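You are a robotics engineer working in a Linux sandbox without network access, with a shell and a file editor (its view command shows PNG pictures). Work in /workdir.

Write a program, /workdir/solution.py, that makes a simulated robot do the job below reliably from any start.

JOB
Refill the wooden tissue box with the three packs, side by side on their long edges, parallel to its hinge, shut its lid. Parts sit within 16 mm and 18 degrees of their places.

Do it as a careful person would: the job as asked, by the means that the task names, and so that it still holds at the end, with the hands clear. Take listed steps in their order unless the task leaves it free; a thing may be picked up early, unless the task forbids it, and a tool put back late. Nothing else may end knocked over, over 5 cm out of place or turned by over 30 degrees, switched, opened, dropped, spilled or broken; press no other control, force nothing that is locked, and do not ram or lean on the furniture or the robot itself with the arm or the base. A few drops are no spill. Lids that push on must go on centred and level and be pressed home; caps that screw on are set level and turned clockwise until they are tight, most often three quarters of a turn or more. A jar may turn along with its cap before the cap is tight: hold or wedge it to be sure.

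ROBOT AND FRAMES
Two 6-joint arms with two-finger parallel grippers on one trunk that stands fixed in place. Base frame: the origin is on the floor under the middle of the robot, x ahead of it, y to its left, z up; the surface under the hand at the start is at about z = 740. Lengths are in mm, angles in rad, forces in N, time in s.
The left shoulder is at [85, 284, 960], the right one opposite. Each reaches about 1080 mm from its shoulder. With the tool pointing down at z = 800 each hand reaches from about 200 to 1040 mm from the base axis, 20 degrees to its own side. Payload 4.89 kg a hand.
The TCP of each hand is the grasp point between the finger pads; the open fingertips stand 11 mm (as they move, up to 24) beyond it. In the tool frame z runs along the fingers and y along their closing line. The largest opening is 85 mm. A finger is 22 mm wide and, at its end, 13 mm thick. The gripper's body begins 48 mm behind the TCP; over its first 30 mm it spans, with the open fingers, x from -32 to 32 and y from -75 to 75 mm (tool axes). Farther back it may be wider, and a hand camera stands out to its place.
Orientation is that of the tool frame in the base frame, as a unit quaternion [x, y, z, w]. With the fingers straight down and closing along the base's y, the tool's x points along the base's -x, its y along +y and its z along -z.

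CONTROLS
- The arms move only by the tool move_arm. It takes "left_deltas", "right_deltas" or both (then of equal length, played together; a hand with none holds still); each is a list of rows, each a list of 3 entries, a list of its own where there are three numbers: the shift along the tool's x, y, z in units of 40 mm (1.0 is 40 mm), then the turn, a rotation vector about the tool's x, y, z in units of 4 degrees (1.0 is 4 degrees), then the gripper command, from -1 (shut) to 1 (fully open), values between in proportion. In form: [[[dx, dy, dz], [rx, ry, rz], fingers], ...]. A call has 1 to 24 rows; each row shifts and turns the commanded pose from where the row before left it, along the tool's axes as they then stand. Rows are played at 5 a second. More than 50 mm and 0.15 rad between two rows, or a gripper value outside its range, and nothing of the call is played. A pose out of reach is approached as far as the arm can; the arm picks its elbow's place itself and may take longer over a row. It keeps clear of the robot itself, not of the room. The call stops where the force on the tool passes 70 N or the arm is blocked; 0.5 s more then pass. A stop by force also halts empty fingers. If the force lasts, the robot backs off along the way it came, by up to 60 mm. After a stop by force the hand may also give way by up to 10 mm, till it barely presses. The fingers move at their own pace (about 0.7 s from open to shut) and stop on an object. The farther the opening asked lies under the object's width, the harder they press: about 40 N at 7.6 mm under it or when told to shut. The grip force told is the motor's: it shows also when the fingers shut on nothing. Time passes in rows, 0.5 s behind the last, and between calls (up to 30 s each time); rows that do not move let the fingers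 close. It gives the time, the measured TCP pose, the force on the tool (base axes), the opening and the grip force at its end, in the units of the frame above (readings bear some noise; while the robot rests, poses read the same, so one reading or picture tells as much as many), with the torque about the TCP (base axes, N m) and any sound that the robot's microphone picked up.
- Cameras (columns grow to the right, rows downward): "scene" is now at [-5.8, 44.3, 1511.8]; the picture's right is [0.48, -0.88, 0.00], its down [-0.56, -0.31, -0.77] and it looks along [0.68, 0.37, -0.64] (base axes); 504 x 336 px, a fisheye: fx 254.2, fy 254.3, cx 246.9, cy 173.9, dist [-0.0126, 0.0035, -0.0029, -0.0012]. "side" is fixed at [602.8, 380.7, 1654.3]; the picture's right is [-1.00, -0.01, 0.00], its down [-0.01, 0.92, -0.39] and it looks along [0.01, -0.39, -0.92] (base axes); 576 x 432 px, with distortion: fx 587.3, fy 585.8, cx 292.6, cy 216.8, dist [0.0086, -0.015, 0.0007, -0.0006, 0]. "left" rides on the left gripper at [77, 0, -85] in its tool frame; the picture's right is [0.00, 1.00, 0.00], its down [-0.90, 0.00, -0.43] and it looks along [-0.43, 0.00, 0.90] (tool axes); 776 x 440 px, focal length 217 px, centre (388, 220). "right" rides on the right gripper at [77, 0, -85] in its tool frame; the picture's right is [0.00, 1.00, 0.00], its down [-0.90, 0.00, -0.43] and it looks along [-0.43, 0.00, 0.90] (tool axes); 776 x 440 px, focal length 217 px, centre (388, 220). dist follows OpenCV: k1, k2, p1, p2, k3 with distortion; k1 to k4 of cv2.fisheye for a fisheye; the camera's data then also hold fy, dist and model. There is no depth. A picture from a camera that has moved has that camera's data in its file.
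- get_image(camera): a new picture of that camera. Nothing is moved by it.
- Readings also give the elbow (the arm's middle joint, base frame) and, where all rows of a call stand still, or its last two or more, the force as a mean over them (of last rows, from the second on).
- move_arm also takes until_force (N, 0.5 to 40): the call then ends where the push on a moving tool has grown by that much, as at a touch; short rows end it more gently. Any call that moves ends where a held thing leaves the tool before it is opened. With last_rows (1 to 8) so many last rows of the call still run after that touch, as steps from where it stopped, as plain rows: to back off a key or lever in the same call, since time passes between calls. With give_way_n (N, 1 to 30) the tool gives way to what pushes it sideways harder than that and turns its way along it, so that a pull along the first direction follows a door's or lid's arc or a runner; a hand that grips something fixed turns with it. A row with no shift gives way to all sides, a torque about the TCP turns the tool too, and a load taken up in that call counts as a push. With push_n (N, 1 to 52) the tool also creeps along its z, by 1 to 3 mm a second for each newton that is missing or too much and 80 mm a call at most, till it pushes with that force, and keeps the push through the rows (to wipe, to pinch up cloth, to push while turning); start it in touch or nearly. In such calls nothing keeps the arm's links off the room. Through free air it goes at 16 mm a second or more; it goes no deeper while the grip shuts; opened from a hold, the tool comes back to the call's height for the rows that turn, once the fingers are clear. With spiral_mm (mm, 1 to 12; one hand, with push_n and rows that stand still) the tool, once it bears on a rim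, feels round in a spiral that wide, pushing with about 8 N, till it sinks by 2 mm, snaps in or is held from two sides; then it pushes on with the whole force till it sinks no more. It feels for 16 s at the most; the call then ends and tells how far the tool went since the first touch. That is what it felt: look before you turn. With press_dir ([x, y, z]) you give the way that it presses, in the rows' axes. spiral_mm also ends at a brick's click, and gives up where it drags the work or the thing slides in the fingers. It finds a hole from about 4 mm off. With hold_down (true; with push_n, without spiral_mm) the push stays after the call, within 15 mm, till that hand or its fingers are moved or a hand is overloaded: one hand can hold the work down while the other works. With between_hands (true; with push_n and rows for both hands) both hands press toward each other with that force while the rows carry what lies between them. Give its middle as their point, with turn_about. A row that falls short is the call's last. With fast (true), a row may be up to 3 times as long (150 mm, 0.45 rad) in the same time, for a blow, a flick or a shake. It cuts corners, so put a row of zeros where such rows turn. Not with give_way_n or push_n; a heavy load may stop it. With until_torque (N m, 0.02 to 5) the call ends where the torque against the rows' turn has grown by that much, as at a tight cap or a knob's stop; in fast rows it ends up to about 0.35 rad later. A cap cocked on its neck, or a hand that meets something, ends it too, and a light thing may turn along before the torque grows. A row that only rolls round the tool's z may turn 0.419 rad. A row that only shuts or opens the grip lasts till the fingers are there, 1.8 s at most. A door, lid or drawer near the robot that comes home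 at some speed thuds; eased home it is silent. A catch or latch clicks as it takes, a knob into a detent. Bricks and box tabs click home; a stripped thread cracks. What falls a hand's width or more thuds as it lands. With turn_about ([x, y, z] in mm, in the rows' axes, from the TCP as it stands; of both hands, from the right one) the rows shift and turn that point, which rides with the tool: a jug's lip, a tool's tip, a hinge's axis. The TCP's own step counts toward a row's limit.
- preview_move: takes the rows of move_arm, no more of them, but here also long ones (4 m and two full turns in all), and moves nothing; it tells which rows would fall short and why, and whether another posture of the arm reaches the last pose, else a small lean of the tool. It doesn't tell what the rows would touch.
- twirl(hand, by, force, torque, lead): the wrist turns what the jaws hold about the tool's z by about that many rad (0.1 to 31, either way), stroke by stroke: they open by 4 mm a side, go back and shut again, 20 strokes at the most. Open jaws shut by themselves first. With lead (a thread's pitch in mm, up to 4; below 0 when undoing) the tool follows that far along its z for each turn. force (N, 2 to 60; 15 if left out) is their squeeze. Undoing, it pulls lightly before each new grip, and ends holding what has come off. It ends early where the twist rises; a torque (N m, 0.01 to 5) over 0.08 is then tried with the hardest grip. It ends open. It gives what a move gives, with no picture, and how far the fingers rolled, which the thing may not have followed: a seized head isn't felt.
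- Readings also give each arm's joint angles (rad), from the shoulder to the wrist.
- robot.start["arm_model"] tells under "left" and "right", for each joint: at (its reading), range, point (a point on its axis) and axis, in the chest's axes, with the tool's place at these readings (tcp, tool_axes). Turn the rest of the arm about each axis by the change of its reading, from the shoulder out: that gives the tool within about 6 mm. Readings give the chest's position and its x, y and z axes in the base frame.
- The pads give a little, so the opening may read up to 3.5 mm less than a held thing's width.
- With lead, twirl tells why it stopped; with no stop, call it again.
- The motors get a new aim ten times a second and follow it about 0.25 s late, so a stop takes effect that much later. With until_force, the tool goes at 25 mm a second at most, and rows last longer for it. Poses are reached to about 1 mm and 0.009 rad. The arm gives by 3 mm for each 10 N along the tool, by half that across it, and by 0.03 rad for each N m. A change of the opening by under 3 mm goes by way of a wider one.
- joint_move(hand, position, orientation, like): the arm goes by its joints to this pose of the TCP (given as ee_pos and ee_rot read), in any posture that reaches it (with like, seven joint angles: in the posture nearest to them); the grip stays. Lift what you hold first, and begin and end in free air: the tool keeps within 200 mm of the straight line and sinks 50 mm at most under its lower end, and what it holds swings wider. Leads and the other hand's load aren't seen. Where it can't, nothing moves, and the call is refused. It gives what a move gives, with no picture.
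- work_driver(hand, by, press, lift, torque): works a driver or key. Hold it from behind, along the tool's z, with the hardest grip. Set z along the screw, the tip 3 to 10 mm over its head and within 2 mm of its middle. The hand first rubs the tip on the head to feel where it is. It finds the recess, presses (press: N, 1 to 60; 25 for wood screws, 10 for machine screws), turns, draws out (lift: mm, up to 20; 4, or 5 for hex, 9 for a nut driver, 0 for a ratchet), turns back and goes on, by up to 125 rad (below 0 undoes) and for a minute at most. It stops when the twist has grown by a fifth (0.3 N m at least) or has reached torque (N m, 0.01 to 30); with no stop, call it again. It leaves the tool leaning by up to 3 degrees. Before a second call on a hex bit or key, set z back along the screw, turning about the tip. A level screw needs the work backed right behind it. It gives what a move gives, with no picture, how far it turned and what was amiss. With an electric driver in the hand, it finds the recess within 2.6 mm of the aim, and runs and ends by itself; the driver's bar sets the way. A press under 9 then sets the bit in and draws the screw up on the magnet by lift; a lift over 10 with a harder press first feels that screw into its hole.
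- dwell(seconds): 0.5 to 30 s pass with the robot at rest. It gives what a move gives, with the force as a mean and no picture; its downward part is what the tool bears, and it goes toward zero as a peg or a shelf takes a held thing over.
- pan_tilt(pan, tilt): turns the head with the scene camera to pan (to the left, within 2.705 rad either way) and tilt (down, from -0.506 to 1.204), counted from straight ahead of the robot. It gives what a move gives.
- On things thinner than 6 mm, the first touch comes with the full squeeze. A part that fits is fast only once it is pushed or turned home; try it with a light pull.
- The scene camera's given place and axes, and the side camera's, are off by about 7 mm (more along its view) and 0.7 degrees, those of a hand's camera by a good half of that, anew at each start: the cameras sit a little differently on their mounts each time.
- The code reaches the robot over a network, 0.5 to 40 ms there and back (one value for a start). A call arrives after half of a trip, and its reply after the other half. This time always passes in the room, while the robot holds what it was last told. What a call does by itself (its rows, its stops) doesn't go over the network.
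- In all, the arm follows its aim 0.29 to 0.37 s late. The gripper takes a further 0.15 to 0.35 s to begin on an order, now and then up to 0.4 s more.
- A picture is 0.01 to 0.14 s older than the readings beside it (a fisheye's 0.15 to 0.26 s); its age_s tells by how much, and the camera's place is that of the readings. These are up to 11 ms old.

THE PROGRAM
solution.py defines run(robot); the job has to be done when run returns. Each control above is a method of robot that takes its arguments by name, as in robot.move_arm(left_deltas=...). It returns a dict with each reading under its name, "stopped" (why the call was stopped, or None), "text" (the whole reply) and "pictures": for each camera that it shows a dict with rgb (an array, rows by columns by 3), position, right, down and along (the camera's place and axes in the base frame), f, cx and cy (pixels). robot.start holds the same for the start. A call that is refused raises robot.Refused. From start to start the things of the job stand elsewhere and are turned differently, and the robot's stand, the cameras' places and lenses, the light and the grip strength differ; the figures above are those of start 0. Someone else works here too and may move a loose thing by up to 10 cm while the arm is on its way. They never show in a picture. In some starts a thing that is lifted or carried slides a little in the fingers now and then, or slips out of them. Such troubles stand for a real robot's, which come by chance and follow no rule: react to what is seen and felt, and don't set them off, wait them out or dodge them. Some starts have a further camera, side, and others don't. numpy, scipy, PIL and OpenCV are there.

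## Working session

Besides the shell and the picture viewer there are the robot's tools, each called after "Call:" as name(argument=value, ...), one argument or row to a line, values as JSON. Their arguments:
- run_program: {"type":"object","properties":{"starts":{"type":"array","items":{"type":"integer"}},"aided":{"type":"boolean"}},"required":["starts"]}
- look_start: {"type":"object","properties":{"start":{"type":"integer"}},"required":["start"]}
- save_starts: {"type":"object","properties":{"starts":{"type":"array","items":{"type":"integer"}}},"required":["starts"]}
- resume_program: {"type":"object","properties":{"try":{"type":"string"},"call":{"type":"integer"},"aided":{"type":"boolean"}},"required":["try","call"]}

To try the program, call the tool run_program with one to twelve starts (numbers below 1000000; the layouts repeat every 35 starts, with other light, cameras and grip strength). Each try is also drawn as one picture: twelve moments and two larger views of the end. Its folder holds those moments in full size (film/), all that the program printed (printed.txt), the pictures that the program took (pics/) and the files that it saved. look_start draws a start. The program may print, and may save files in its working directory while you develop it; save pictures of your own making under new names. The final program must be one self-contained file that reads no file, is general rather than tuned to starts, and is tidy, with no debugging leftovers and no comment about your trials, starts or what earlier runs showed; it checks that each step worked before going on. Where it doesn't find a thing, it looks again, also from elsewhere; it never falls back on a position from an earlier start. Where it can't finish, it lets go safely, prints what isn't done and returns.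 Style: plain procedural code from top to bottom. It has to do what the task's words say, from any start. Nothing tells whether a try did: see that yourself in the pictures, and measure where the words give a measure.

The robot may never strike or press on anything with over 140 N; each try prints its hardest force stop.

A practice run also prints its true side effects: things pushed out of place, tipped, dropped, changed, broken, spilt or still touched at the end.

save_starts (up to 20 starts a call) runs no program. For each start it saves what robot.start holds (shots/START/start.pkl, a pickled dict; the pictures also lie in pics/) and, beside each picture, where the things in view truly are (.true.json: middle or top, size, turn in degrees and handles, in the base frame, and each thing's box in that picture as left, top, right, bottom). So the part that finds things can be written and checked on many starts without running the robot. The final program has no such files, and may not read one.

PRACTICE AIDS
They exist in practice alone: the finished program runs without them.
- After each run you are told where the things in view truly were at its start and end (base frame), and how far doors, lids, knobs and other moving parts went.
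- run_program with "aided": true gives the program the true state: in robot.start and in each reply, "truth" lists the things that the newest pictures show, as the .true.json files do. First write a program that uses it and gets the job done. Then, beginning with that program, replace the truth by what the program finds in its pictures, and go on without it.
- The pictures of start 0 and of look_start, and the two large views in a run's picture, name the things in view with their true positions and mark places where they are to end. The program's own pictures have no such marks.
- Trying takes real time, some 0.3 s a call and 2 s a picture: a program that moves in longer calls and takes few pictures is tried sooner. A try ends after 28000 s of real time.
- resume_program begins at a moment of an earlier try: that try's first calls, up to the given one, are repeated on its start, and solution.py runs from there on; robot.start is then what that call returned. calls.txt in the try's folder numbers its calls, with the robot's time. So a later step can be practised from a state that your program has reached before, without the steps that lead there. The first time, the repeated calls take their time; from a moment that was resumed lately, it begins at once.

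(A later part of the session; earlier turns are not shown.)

Call:
run_program(
  starts=[186,187,188,189,190,191,192,193,194,195,196,197],
)

```text
start 186: the program ran to its end; ended at 334 s after 106 calls; force stops 0; side effects: none; picture: runs/055_start186/film.png
truly, at the start (base frame, mm): wooden tissue box middle [771.0, -226.0, 786.0], turned -38.0 degrees; tissue pack middle [601.0, 77.0, 776.0], turned -67.0 degrees; tissue pack middle [769.0, 76.0, 780.0], turned -78.0 degrees; tissue pack middle [834.0, 91.0, 780.0], turned -78.0 degrees; tissue box lid middle [768.0, -229.0, 829.0], turned to -0.0 degrees (shut 0.0, open 104.0); red checked tea towel middle [740.0, 438.0, 759.0]; blue stock tray middle [769.0, 76.0, 748.0], turned -78.0 degrees; pale divider middle [953.0, 310.0, 774.0], turned -90.0 degrees
truly, at the end (base frame, mm): wooden tissue box middle [733.0, -271.0, 786.0], turned -36.0 degrees; tissue pack middle [758.0, -239.0, 781.0], turned 144.0 degrees; tissue pack middle [735.0, -266.0, 781.0], turned 144.0 degrees; tissue pack middle [713.0, -299.0, 781.0], turned 145.0 degrees; red checked tea towel middle [740.0, 438.0, 759.0]; tissue box lid middle [730.0, -274.0, 829.0], turned to -0.0 degrees (shut 0.0, open 104.0); yellow dish cloth middle [796.0, -514.0, 762.0]; bamboo linen crate middle [800.0, -540.0, 765.0], turned -90.0 degrees
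truly, parts that move: tissue box lid turns from 0 (shut) to 104 (open) degrees: -0 at the start, -0 to 104 on the way, -0 at the end
Done: the three packs are in the box and its lid is shut.

start 187: the program ran to its end; ended at 302 s after 104 calls; force stops 0; side effects: none; picture: runs/055_start187/film.png
truly, at the start (base frame, mm): wooden tissue box middle [803.0, -144.0, 786.0], turned 144.0 degrees; tissue pack middle [641.0, -95.0, 776.0], turned -52.0 degrees; tissue pack middle [729.0, 95.0, 780.0], turned -101.0 degrees; tissue pack middle [793.0, 82.0, 780.0], turned -101.0 degrees; red checked tea towel middle [740.0, 438.0, 759.0]; tissue box lid middle [806.0, -141.0, 829.0], turned to -0.0 degrees (shut 0.0, open 104.0); blue stock tray middle [729.0, 95.0, 748.0], turned -101.0 degrees; pale divider middle [953.0, 310.0, 774.0], turned -90.0 degrees; dark end board middle [985.0, 310.0, 782.0], turned -90.0 degrees
truly, at the end (base frame, mm): wooden tissue box middle [796.0, -156.0, 786.0], turned 145.0 degrees; tissue pack middle [772.0, -189.0, 781.0], turned -35.0 degrees; tissue pack middle [793.0, -159.0, 781.0], turned 145.0 degrees; tissue pack middle [813.0, -129.0, 781.0], turned 144.0 degrees; red checked tea towel middle [740.0, 438.0, 759.0]; yellow dish cloth middle [796.0, -514.0, 762.0]; bamboo linen crate middle [800.0, -540.0, 765.0], turned -90.0 degrees
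truly, parts that move: tissue box lid turns from 0 (shut) to 104 (open) degrees: -0 at the start, -0 to 104 on the way, -0 at the end
Done: the three packs are in the box and its lid is shut.

start 188: the program ran to its end; ended at 304 s after 103 calls; force stops 0; side effects: none; picture: runs/055_start188/film.png
truly, at the start (base frame, mm): wooden tissue box middle [729.0, -227.0, 786.0], turned -56.0 degrees; tissue pack middle [639.0, 35.0, 776.0], turned 9.0 degrees; tissue pack middle [840.0, -75.0, 776.0], turned -159.0 degrees; tissue pack middle [950.0, 24.0, 776.0], turned 75.0 degrees; tissue box lid middle [725.0, -229.0, 829.0], turned to -0.0 degrees (shut 0.0, open 104.0); blue stock tray middle [689.0, 161.0, 748.0], turned -88.0 degrees; yellow dish cloth middle [796.0, -464.0, 762.0]; bamboo linen crate middle [800.0, -490.0, 765.0], turned -90.0 degrees
truly, at the end (base frame, mm): wooden tissue box middle [731.0, -224.0, 786.0], turned -55.0 degrees; tissue pack middle [764.0, -202.0, 781.0], turned -55.0 degrees; tissue pack middle [733.0, -224.0, 781.0], turned 125.0 degrees; tissue pack middle [698.0, -244.0, 781.0], turned -58.0 degrees; red checked tea towel middle [740.0, 488.0, 759.0]; yellow dish cloth middle [796.0, -464.0, 762.0]; bamboo linen crate middle [800.0, -490.0, 765.0], turned -90.0 degrees; tissue box lid middle [728.0, -226.0, 829.0], turned to -0.0 degrees (shut 0.0, open 104.0)
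truly, parts that move: tissue box lid turns from 0 (shut) to 104 (open) degrees: -0 at the start, -0 to 104 on the way, -0 at the end
Done: the three packs are in the box and its lid is shut.

start 189: the program ran to its end; ended at 292 s after 101 calls; force stops 0; side effects: none; picture: runs/055_start189/film.png
truly, at the start (base frame, mm): wooden tissue box middle [742.0, -240.0, 786.0], turned 121.0 degrees; tissue pack middle [678.0, 43.0, 776.0], turned -88.0 degrees; tissue pack middle [814.0, 103.0, 780.0], turned -85.0 degrees; tissue pack middle [842.0, -58.0, 776.0], turned -16.0 degrees; tissue box lid middle [746.0, -238.0, 829.0], turned to -0.0 degrees (shut 0.0, open 104.0); yellow dish cloth middle [846.0, -514.0, 762.0]; red checked tea towel middle [790.0, 438.0, 759.0]; bamboo linen crate middle [850.0, -540.0, 765.0], turned -90.0 degrees
truly, at the end (base frame, mm): wooden tissue box middle [735.0, -247.0, 786.0], turned 123.0 degrees; tissue pack middle [729.0, -250.0, 781.0], turned 123.0 degrees; tissue pack middle [762.0, -229.0, 781.0], turned 123.0 degrees; tissue pack middle [700.0, -269.0, 781.0], turned -58.0 degrees; red checked tea towel middle [790.0, 438.0, 759.0]; tissue box lid middle [739.0, -245.0, 829.0], turned to -0.0 degrees (shut 0.0, open 104.0); yellow dish cloth middle [846.0, -514.0, 762.0]; bamboo linen crate middle [850.0, -540.0, 765.0], turned -90.0 degrees
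truly, parts that move: tissue box lid turns from 0 (shut) to 104 (open) degrees: -0 at the start, -0 to 104 on the way, -0 at the end
Done: the three packs are in the box and its lid is shut.

start 190: the program ran to its end; ended at 308 s after 109 calls; force stops 0; side effects: none; picture: runs/055_start190/film.png
truly, at the start (base frame, mm): wooden tissue box middle [718.0, -164.0, 786.0], turned -126.0 degrees; tissue pack middle [680.0, 23.0, 776.0], turned -52.0 degrees; tissue pack middle [748.0, 173.0, 780.0], turned 63.0 degrees; tissue pack middle [832.0, 117.0, 780.0], turned -119.0 degrees; tissue box lid middle [715.0, -161.0, 829.0], turned to -0.0 degrees (shut 0.0, open 104.0)
truly, at the end (base frame, mm): wooden tissue box middle [736.0, -177.0, 786.0], turned -127.0 degrees; tissue pack middle [738.0, -180.0, 781.0], turned 52.0 degrees; tissue pack middle [769.0, -200.0, 781.0], turned 53.0 degrees; tissue pack middle [707.0, -156.0, 781.0], turned -128.0 degrees; red checked tea towel middle [790.0, 488.0, 759.0]; yellow dish cloth middle [846.0, -464.0, 762.0]; bamboo linen crate middle [850.0, -490.0, 765.0], turned -90.0 degrees
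truly, parts that move: tissue box lid turns from 0 (shut) to 104 (open) degrees: -0 at the start, -0 to 104 on the way, -0 at the end
Done: the three packs are in the box and its lid is shut.

start 191: the program ran to its end; ended at 272 s after 98 calls; force stops 0; side effects: none; picture: runs/055_start191/film.png
truly, at the start (base frame, mm): wooden tissue box middle [720.0, -235.0, 786.0], turned -141.0 degrees; tissue pack middle [669.0, 26.0, 780.0], turned -88.0 degrees; tissue pack middle [731.0, -97.0, 776.0], turned 19.0 degrees; tissue pack middle [811.0, 39.0, 780.0], turned 88.0 degrees; tissue box lid middle [717.0, -231.0, 829.0], turned to -0.0 degrees (shut 0.0, open 104.0); red checked tea towel middle [740.0, 388.0, 759.0]; blue stock tray middle [735.0, 29.0, 748.0], turned -88.0 degrees
truly, at the end (base frame, mm): wooden tissue box middle [728.0, -243.0, 786.0], turned -140.0 degrees; tissue pack middle [731.0, -246.0, 781.0], turned -141.0 degrees; tissue pack middle [707.0, -215.0, 781.0], turned 40.0 degrees; tissue pack middle [753.0, -275.0, 781.0], turned 40.0 degrees; red checked tea towel middle [740.0, 388.0, 759.0]; yellow dish cloth middle [796.0, -564.0, 762.0]; tissue box lid middle [726.0, -239.0, 829.0], turned to -0.0 degrees (shut 0.0, open 104.0); bamboo linen crate middle [800.0, -590.0, 765.0], turned -90.0 degrees
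truly, parts that move: tissue box lid turns from 0 (shut) to 104 (open) degrees: -0 at the start, -0 to 104 on the way, -0 at the end
Done: the three packs are in the box and its lid is shut.

start 192: the program ran to its end; ended at 368 s after 120 calls; force stops 0; side effects: none; picture: runs/055_start192/film.png
truly, at the start (base frame, mm): wooden tissue box middle [873.0, -204.0, 786.0], turned -80.0 degrees; tissue pack middle [747.0, 45.0, 776.0], turned 106.0 degrees; tissue pack middle [876.0, 70.0, 780.0], turned -107.0 degrees; tissue pack middle [967.0, 57.0, 780.0], turned -92.0 degrees; tissue box lid middle [869.0, -204.0, 829.0], turned to -0.0 degrees (shut 0.0, open 104.0)
truly, at the end (base frame, mm): wooden tissue box middle [883.0, -200.0, 786.0], turned -80.0 degrees; tissue pack middle [923.0, -194.0, 781.0], turned -80.0 degrees; tissue pack middle [885.0, -198.0, 781.0], turned 99.0 degrees; tissue pack middle [848.0, -206.0, 781.0], turned 103.0 degrees
truly, parts that move: tissue box lid turns from 0 (shut) to 104 (open) degrees: -0 at the start, -0 to 104 on the way, -0 at the end
Done: the three packs are in the box and its lid is shut.

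start 193: the program ran to its end; ended at 361 s after 106 calls; force stops 0; side effects: none; picture: runs/055_start193/film.png
truly, at the start (base frame, mm): wooden tissue box middle [773.0, -47.0, 786.0], turned -32.0 degrees; tissue pack middle [714.0, 259.0, 776.0], turned -15.0 degrees; tissue pack middle [829.0, 158.0, 780.0], turned 84.0 degrees; tissue pack middle [881.0, 197.0, 776.0], turned -93.0 degrees; tissue box lid middle [770.0, -51.0, 829.0], turned to -0.0 degrees (shut 0.0, open 104.0); red checked tea towel middle [740.0, 538.0, 759.0]; pale divider middle [953.0, 410.0, 774.0], turned -90.0 degrees; blue stock tray middle [757.0, 160.0, 748.0], turned -94.0 degrees; dark end board middle [985.0, 410.0, 782.0], turned -90.0 degrees; board stand middle [985.0, 410.0, 752.0], turned -90.0 degrees; dark end board middle [1017.0, 410.0, 782.0], turned -90.0 degrees
truly, at the end (base frame, mm): wooden tissue box middle [776.0, -40.0, 786.0], turned -31.0 degrees; tissue pack middle [796.0, -6.0, 781.0], turned -31.0 degrees; tissue pack middle [777.0, -35.0, 781.0], turned -31.0 degrees; tissue pack middle [759.0, -68.0, 781.0], turned -31.0 degrees; red checked tea towel middle [740.0, 538.0, 759.0]; yellow dish cloth middle [796.0, -414.0, 762.0]; bamboo linen crate middle [800.0, -440.0, 765.0], turned -90.0 degrees
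truly, parts that move: tissue box lid turns from 0 (shut) to 104 (open) degrees: -0 at the start, -0 to 104 on the way, -0 at the end
Done: the three packs are in the box and its lid is shut.

start 194: the program ran to its end; ended at 272 s after 98 calls; force stops 0; side effects: none; picture: runs/055_start194/film.png
truly, at the start (base frame, mm): wooden tissue box middle [736.0, -196.0, 786.0], turned -16.0 degrees; tissue pack middle [660.0, 133.0, 776.0], turned 74.0 degrees; tissue pack middle [808.0, 101.0, 780.0], turned 12.0 degrees; tissue pack middle [795.0, -6.0, 776.0], turned 148.0 degrees; tissue box lid middle [734.0, -200.0, 829.0], turned to -0.0 degrees (shut 0.0, open 104.0); blue stock tray middle [815.0, 127.0, 748.0], turned -90.0 degrees; red checked tea towel middle [790.0, 488.0, 759.0]
truly, at the end (base frame, mm): wooden tissue box middle [736.0, -187.0, 786.0], turned -14.0 degrees; tissue pack middle [738.0, -185.0, 781.0], turned -15.0 degrees; tissue pack middle [746.0, -149.0, 781.0], turned -15.0 degrees; tissue pack middle [728.0, -221.0, 781.0], turned 165.0 degrees; red checked tea towel middle [790.0, 488.0, 759.0]; yellow dish cloth middle [846.0, -464.0, 762.0]; bamboo linen crate middle [850.0, -490.0, 765.0], turned -90.0 degrees; tissue box lid middle [735.0, -191.0, 829.0], turned to -0.0 degrees (shut 0.0, open 104.0)
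truly, parts that move: tissue box lid turns from 0 (shut) to 104 (open) degrees: -0 at the start, -0 to 104 on the way, -0 at the end
Done: the three packs are in the box and its lid is shut.

start 195: the program ran to its end; ended at 344 s after 108 calls; force stops 0; side effects: none; picture: runs/055_start195/film.png
truly, at the start (base frame, mm): wooden tissue box middle [852.0, -108.0, 786.0], turned -20.0 degrees; tissue pack middle [810.0, 212.0, 780.0], turned -62.0 degrees; tissue pack middle [869.0, 243.0, 780.0], turned -62.0 degrees; tissue pack middle [927.0, 274.0, 780.0], turned -62.0 degrees; tissue box lid middle [850.0, -112.0, 829.0], turned to -0.0 degrees (shut 0.0, open 104.0); red checked tea towel middle [840.0, 588.0, 759.0]; blue stock tray middle [869.0, 243.0, 748.0], turned -62.0 degrees
truly, at the end (base frame, mm): wooden tissue box middle [854.0, -95.0, 786.0], turned -19.0 degrees; tissue pack middle [871.0, -58.0, 781.0], turned 160.0 degrees; tissue pack middle [844.0, -128.0, 781.0], turned 161.0 degrees; tissue pack middle [857.0, -89.0, 781.0], turned -19.0 degrees; red checked tea towel middle [840.0, 588.0, 759.0]
truly, parts that move: tissue box lid turns from 0 (shut) to 104 (open) degrees: -0 at the start, -0 to 104 on the way, -0 at the end
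Done: the three packs are in the box and its lid is shut.

start 196: the program ran to its end; ended at 345 s after 102 calls; force stops 0; side effects: none; picture: runs/055_start196/film.png
truly, at the start (base frame, mm): wooden tissue box middle [745.0, -76.0, 786.0], turned 1.0 degrees; tissue pack middle [674.0, 161.0, 776.0], turned 52.0 degrees; tissue pack middle [818.0, 120.0, 780.0], turned -79.0 degrees; tissue pack middle [883.0, 132.0, 780.0], turned -79.0 degrees; tissue box lid middle [745.0, -80.0, 829.0], turned to -0.0 degrees (shut 0.0, open 104.0); red checked tea towel middle [790.0, 488.0, 759.0]; blue stock tray middle [818.0, 120.0, 748.0], turned -79.0 degrees; pale divider middle [1003.0, 360.0, 774.0], turned -90.0 degrees; dark end board middle [1035.0, 360.0, 782.0], turned -90.0 degrees; board stand middle [1035.0, 360.0, 752.0], turned -90.0 degrees; dark end board middle [1067.0, 360.0, 782.0], turned -90.0 degrees
truly, at the end (base frame, mm): wooden tissue box middle [743.0, -65.0, 786.0], turned 2.0 degrees; tissue pack middle [741.0, -24.0, 781.0], turned 2.0 degrees; tissue pack middle [743.0, -98.0, 781.0], turned 1.0 degrees; tissue pack middle [741.0, -63.0, 781.0], turned 1.0 degrees; red checked tea towel middle [790.0, 488.0, 759.0]; yellow dish cloth middle [846.0, -464.0, 762.0]; bamboo linen crate middle [850.0, -490.0, 765.0], turned -90.0 degrees
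truly, parts that move: tissue box lid turns from 0 (shut) to 104 (open) degrees: -0 at the start, -0 to 104 on the way, -0 at the end
Done: the three packs are in the box and its lid is shut.

start 197: the program ran to its end; ended at 341 s after 107 calls; force stops 0; side effects: none; picture: runs/055_start197/film.png
truly, at the start (base frame, mm): wooden tissue box middle [816.0, 31.0, 786.0], turned -36.0 degrees; tissue pack middle [789.0, 250.0, 780.0], turned -98.0 degrees; tissue pack middle [914.0, 329.0, 776.0], turned 162.0 degrees; tissue pack middle [920.0, 231.0, 780.0], turned -98.0 degrees; tissue box lid middle [813.0, 28.0, 829.0], turned to -0.0 degrees (shut 0.0, open 104.0); red checked tea towel middle [840.0, 588.0, 759.0]
truly, at the end (base frame, mm): wooden tissue box middle [819.0, 41.0, 786.0], turned -37.0 degrees; tissue pack middle [844.0, 74.0, 781.0], turned 143.0 degrees; tissue pack middle [798.0, 13.0, 781.0], turned 142.0 degrees; tissue pack middle [822.0, 45.0, 781.0], turned 143.0 degrees; red checked tea towel middle [840.0, 588.0, 759.0]
truly, parts that move: tissue box lid turns from 0 (shut) to 104 (open) degrees: -0 at the start, -0 to 104 on the way, -0 at the end
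Done: the three packs are in the box and its lid is shut.
```

```bash
cd /workdir; cat chk.py; cat mont.py; for d in runs/055_start* runs/04[456]_start*; do echo "$d $(ls $d/pics/*.png | wc -l) $(wc -l < $d/calls.txt) $(ls $d/pics/*.png | xargs -n1 basename | sed -E 's/[0-9]+_(.).*/\1/' | tr -d '\n')"; done
```

```text
import numpy as np
D={139:((706,-233,-160),[(717,-272,-160),(707,-238,-160),(692,-202,21)]),
140:((658,-65,-39),[(684,-32,-39),(659,-65,140),(632,-90,-40)]),
141:((798,-108,-116),[(833,-126,-116),(798,-108,-115),(766,-91,63)]),
142:((747,-184,-173),[(751,-226,-174),(747,-189,-173),(742,-151,6)]),
143:((879,-153,75),[(840,-144,-104),(911,-161,-105),(874,-151,-104)]),
144:((747,-194,-75),[(747,-193,104),(710,-205,-76),(786,-183,-75)]),
145:((804,-202,-56),[(837,-179,-56),(775,-220,124),(807,-198,124)]),
146:((754,-146,-19),[(754,-145,162),(767,-108,161),(740,-181,-20)]),
147:((789,-209,144),[(787,-210,143),(765,-242,143),(808,-181,-35)]),
148:((818,-135,100),[(777,-140,100),(814,-137,-80),(852,-133,-81)]),
149:((787,-135,136),[(758,-163,136),(783,-137,-45),(811,-111,-45)]),
150:((711,-159,-22),[(725,-121,158),(716,-158,158),(697,-191,-22)])}
for k,(b,P) in D.items():
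    a=np.radians(b[2]);R=np.array([[np.cos(a),np.sin(a)],[-np.sin(a),np.cos(a)]])
    print(k,sorted([(int(round((R@(np.subtract(p[:2],b[:2])))[1])),int(round((R@(np.subtract(p[:2],b[:2])))[0])),(p[2]-b[2]+90)%180-90) for p in P]))
import sys,glob,cv2,numpy as np,json
def mont(run,a,b,out,cols=6,w=300):
    fs=[f for f in sorted(glob.glob(f'runs/{run}/pics/*.png')) if a<=int(f.split('/')[-1][:3])<=b]
    ims=[]
    for f in fs:
        im=cv2.imread(f)[20:400,138:638];im=cv2.resize(im,(w,int(w*380/500)),interpolation=cv2.INTER_AREA)
        p=json.load(open(f[:-3]+'json'))['position']
        cv2.putText(im,run[-3:]+' '+f.split('/')[-1][:5]+f' {p[0]:.0f},{p[1]:.0f},{p[2]:.0f}',(3,14),0,0.45,(0,0,255),1,cv2.LINE_AA);ims.append(im)
    return ims
ims=[]
for a in sys.argv[2:]:
    r,x,y=a.split(':');ims+=mont(r,int(x),int(y),None)
n=6
while len(ims)%n: ims.append(ims[0]*0)
cv2.imwrite(sys.argv[1],np.vstack([np.hstack(ims[i:i+n]) for i in range(0,len(ims),n)]))
runs/055_start186 29 106 lrsslrlrrrrrrrrrrrrrrrrrrrrrr
runs/055_start187 28 104 lrsslrlrrrrrrrrrrrrrrrrrrrrr
runs/055_start188 28 103 lrsslrlrrrrrrrrrrrrrrrrrrrrr
runs/055_start189 28 101 lrsslrlrrrrrrrrrrrrrrrrrrrrr
runs/055_start190 29 109 lrsslrlrrrrrrrrrrrrrrrllllrrr
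runs/055_start191 28 98 lrsslrlrrrrrrrrrrrrrrrrrrrrr
runs/055_start192 31 120 lrsslrlrrrrrrrrrrrrrrrllrrrrrrr
runs/055_start193 28 106 lrsslrlrrrrllllrrllllrllllrr
runs/055_start194 28 98 lrsslrlrrrrrrrrrrrrrrrrrrrrr
runs/055_start195 28 108 lrsslrlrrrrllllrrllllrllllrr
runs/055_start196 28 102 lrsslrlrrrrrrrrrrllllrllllrr
runs/055_start197 28 107 lrsslrlrrrrllllrrllllrllllrr
runs/044_start151 28 103 lrsslrlrrrrrrrrrrrrrrrrrrrrr
runs/044_start152 28 98 lrsslrlrrrrrrrrrrrrrrrrrrrrr
runs/044_start153 29 102 lrsslrlrrrrrrrrrrrrrrrrrrrrrr
runs/044_start154 28 101 lrsslrlrrrrrrrrrrrrrrrrrrrrr
runs/044_start155 28 104 lrsslrlrrrrrrrrrrrrrrrllllrr
runs/044_start156 29 100 lrsslrlrrrrrrrrrrrrrrrrrrrrrr
runs/044_start157 31 118 lrsslrlrrrrrrrrrrrrrrrllrrrrrrr
runs/044_start158 28 104 lrsslrlrrrrllllrrllllrllllrr
runs/044_start159 28 98 lrsslrlrrrrrrrrrrrrrrrrrrrrr
runs/044_start160 28 109 lrsslrlrrrrllllrrllllrllllrr
runs/044_start161 28 102 lrsslrlrrrrrrrrrrllllrllllrr
runs/044_start162 28 107 lrsslrlrrrrllllrrllllrllllrr
runs/045_start163 31 154 lrsslrlrrrrrrrrrrrrrrrrrrllllrr
runs/045_start164 28 105 lrsslrlrrrrrrrrrrrrrrrllllrr
runs/045_start165 28 98 lrsslrlrrrrrrrrrrrrrrrrrrrrr
runs/045_start166 31 115 lrsslrlrrrrrrrrrrrrrrrllrrrrrrr
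runs/045_start167 29 105 lrsslrlrrrrrrrrrrrrrrrrrrrrrr
runs/045_start168 40 157 lrsslrlrrrrrrrrrrrrrrrrrrllrrrlrrrrrrrrr
runs/045_start169 28 104 lrsslrlrrrrrrrrrrrrrrrllllrr
runs/045_start170 35 132 lrsslrlrrrrrrrrrrrrrrrllrrrlrrrrrrr
runs/045_start171 34 124 lrsslrlrrrrrrrrrrllllrllrlrllllrrr
runs/045_start172 29 101 lrsslrlrrrrrrrrrrrrrrrrrrrrrr
runs/045_start173 28 101 lrsslrlrrrrrrrrrrrrrrrllllrr
runs/045_start174 31 115 lrsslrlrrrrrrrrrrrrrrrllrrrrrrr
runs/046_start175 29 105 lrsslrlrrrrrrrrrrrllllrllllrr
runs/046_start176 16 24 lrsslrlrlrlrlrlr
runs/046_start177 28 100 lrsslrlrrrrrrrrrrrrrrrllllrr
runs/046_start178 45 170 lrsslrlrrrrrrrrrrrrrrrrrrrllrrrrrrllrrrrrrrrr
runs/046_start179 28 103 lrsslrlrrrrrrrrrrrrrrrrrrrrr
runs/046_start180 28 109 lrsslrlrrrrrrrrrrrrrrrrrrrrr
runs/046_start181 30 102 lrsslrlrrrrrrrrrrrrrrrrrrrrrrr
runs/046_start182 28 101 lrsslrlrrrrrrrrrrrrrrrllllrr
runs/046_start183 41 145 lrsslrlrrrrrrrlrrrrrrrrrrrrrrrlrrrrrrrrrr
runs/046_start184 33 121 lrsslrlrrrrrrrrrrllrlrrrrrrllllrr
runs/046_start185 43 160 lrsslrlrrrrrrrrrrrrrrrrrlrrrrlrrrrrrrrrrrrr
```

View /workdir/runs/055_start186/film.png

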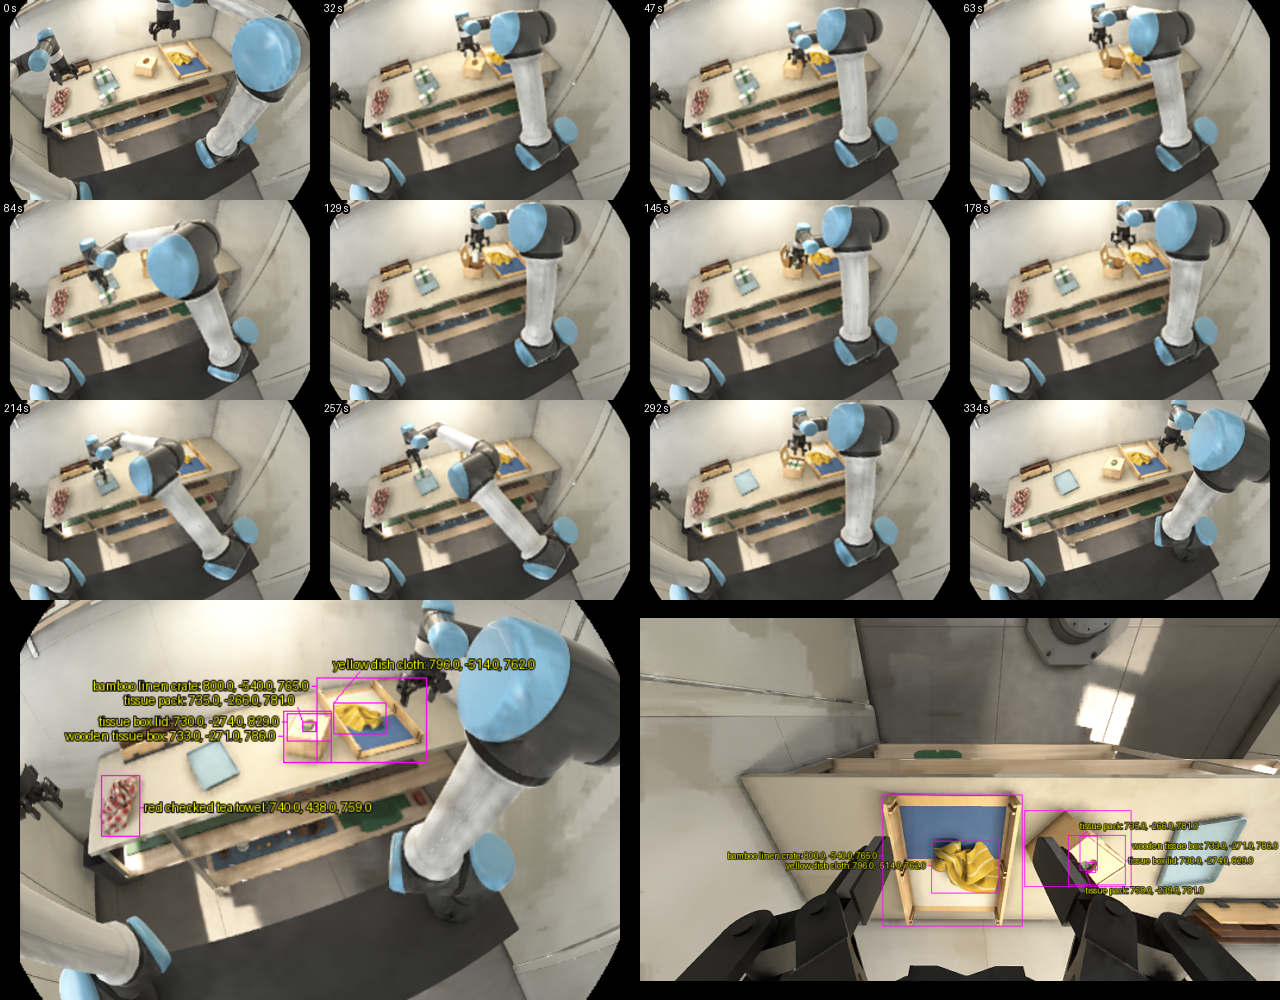

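```bash
cd /workdir && ls runs/055_start186/pics/*.png | head -14 | xargs -n1 basename | tr '\n' ' '; echo; ls runs/055_start190/pics/*.png | xargs -n1 basename | tr '\n' ' '; echo; ls runs/055_start192/pics/*.png | xargs -n1 basename | tr '\n' ' '; python3 mont.py pics/m.png 055_start186:3:8 055_start190:20:25 055_start192:16:27
```

```text
000_left.png 000_right.png 000_scene.png 000_side.png 001_left.png 002_right.png 006_left.png 007_right.png 011_right.png 014_right.png 016_right.png 038_right.png 042_right.png 049_right.png 
000_left.png 000_right.png 000_scene.png 000_side.png 001_left.png 002_right.png 006_left.png 007_right.png 011_right.png 014_right.png 043_right.png 046_right.png 053_right.png 055_right.png 056_right.png 065_right.png 076_right.png 080_right.png 086_right.png 089_right.png 090_right.png 098_right.png 102_left.png 108_left.png 110_left.png 111_left.png 120_right.png 133_right.png 135_right.png 
000_left.png 000_right.png 000_scene.png 000_side.png 001_left.png 002_right.png 006_left.png 007_right.png 011_right.png 014_right.png 035_right.png 039_right.png 046_right.png 050_right.png 051_right.png 060_right.png 071_right.png 075_right.png 081_right.png 085_right.png 086_right.png 094_right.png 098_left.png 104_left.png 114_right.png 118_right.png 123_right.png 127_right.png 128_right.png 135_right.png 147_right.png 
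```

View /workdir/pics/m.png

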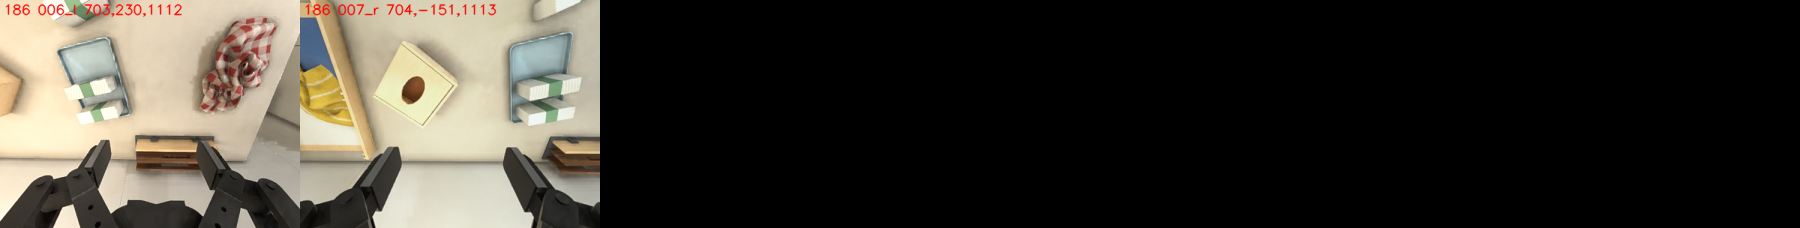

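```bash
cd /workdir && python3 mont.py pics/m.png 055_start186:7:42 055_start190:98:135 055_start192:94:147
```

```text
(no output)
```

View /workdir/pics/m.png

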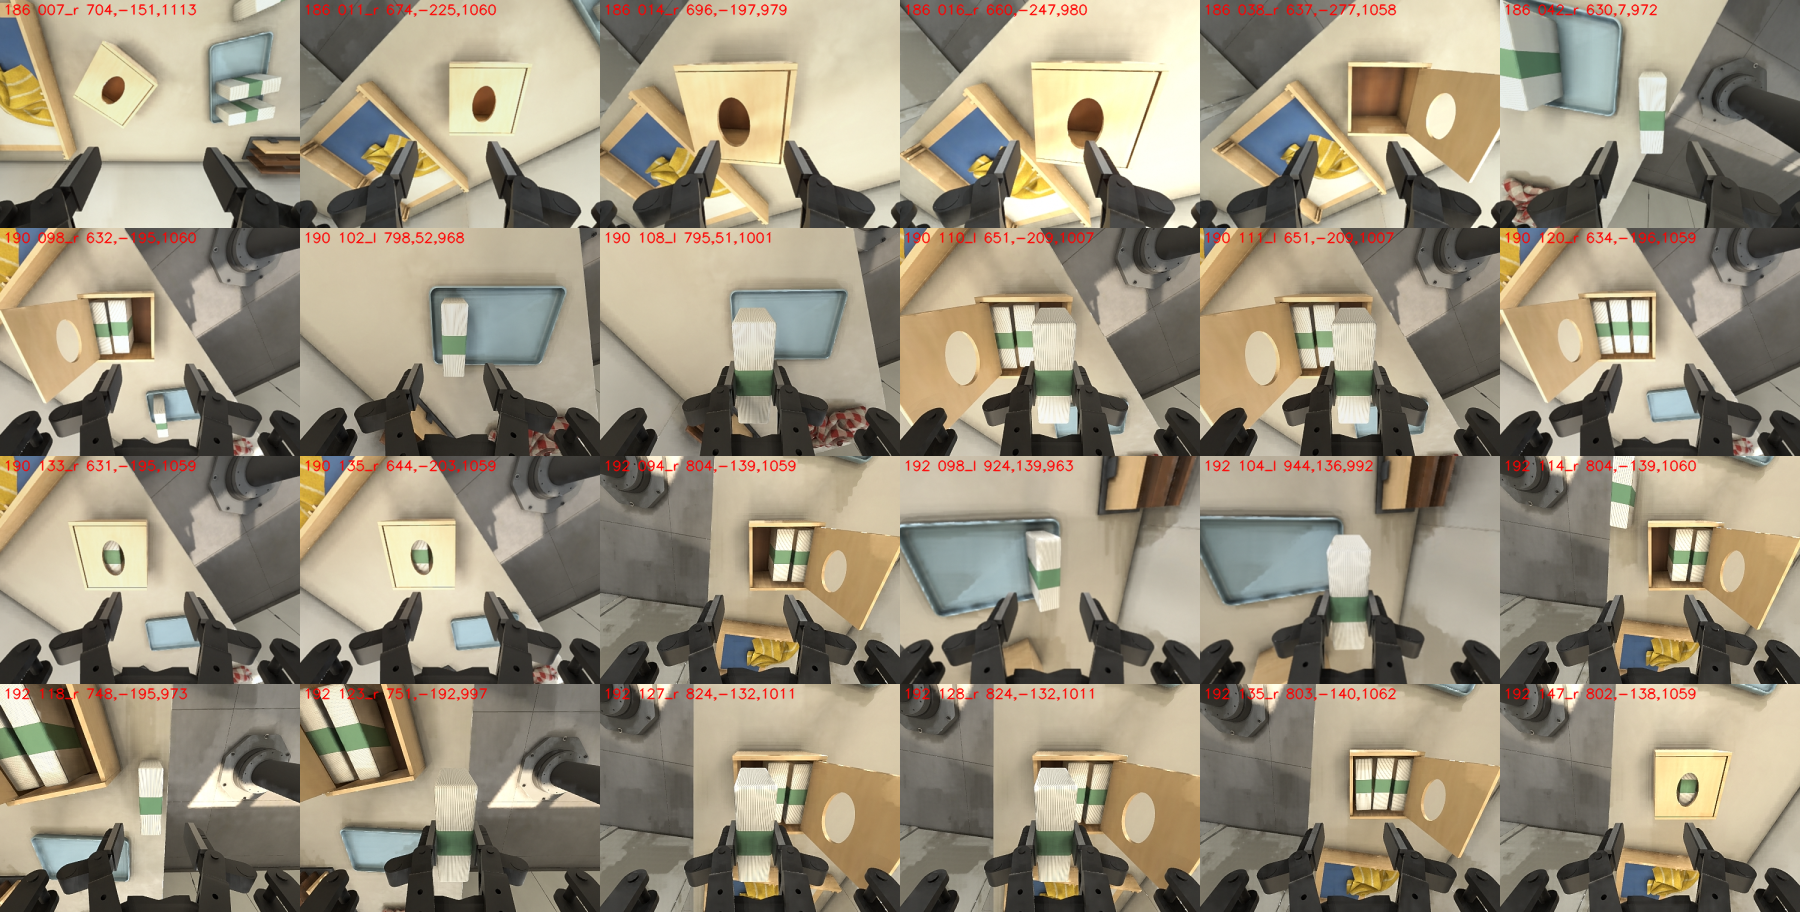

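```bash
cd /workdir && cat > mont2.py <<'E'
import sys,glob,cv2,numpy as np,json
ims=[]
for a in sys.argv[2:]:
    r,x,y=a.split(':')
    for f in sorted(glob.glob(f'runs/{r}/pics/*.png'))[int(x):int(y)]:
        im=cv2.imread(f)[20:400,138:638];im=cv2.resize(im,(225,171),interpolation=cv2.INTER_AREA)
        cv2.putText(im,r[-3:]+' '+f.split('/')[-1][:5],(3,14),0,0.45,(0,0,255),1,cv2.LINE_AA);ims.append(im)
n=8
while len(ims)%n: ims.append(ims[0]*0)
cv2.imwrite(sys.argv[1],np.vstack([np.hstack(ims[i:i+n]) for i in range(0,len(ims),n)]))
E
python3 mont2.py pics/m.png 045_start168:21:37 046_start178:21:45; python3 mont2.py pics/n.png 046_start183:10:36 046_start185:20:42
```

```text
(no output)
```

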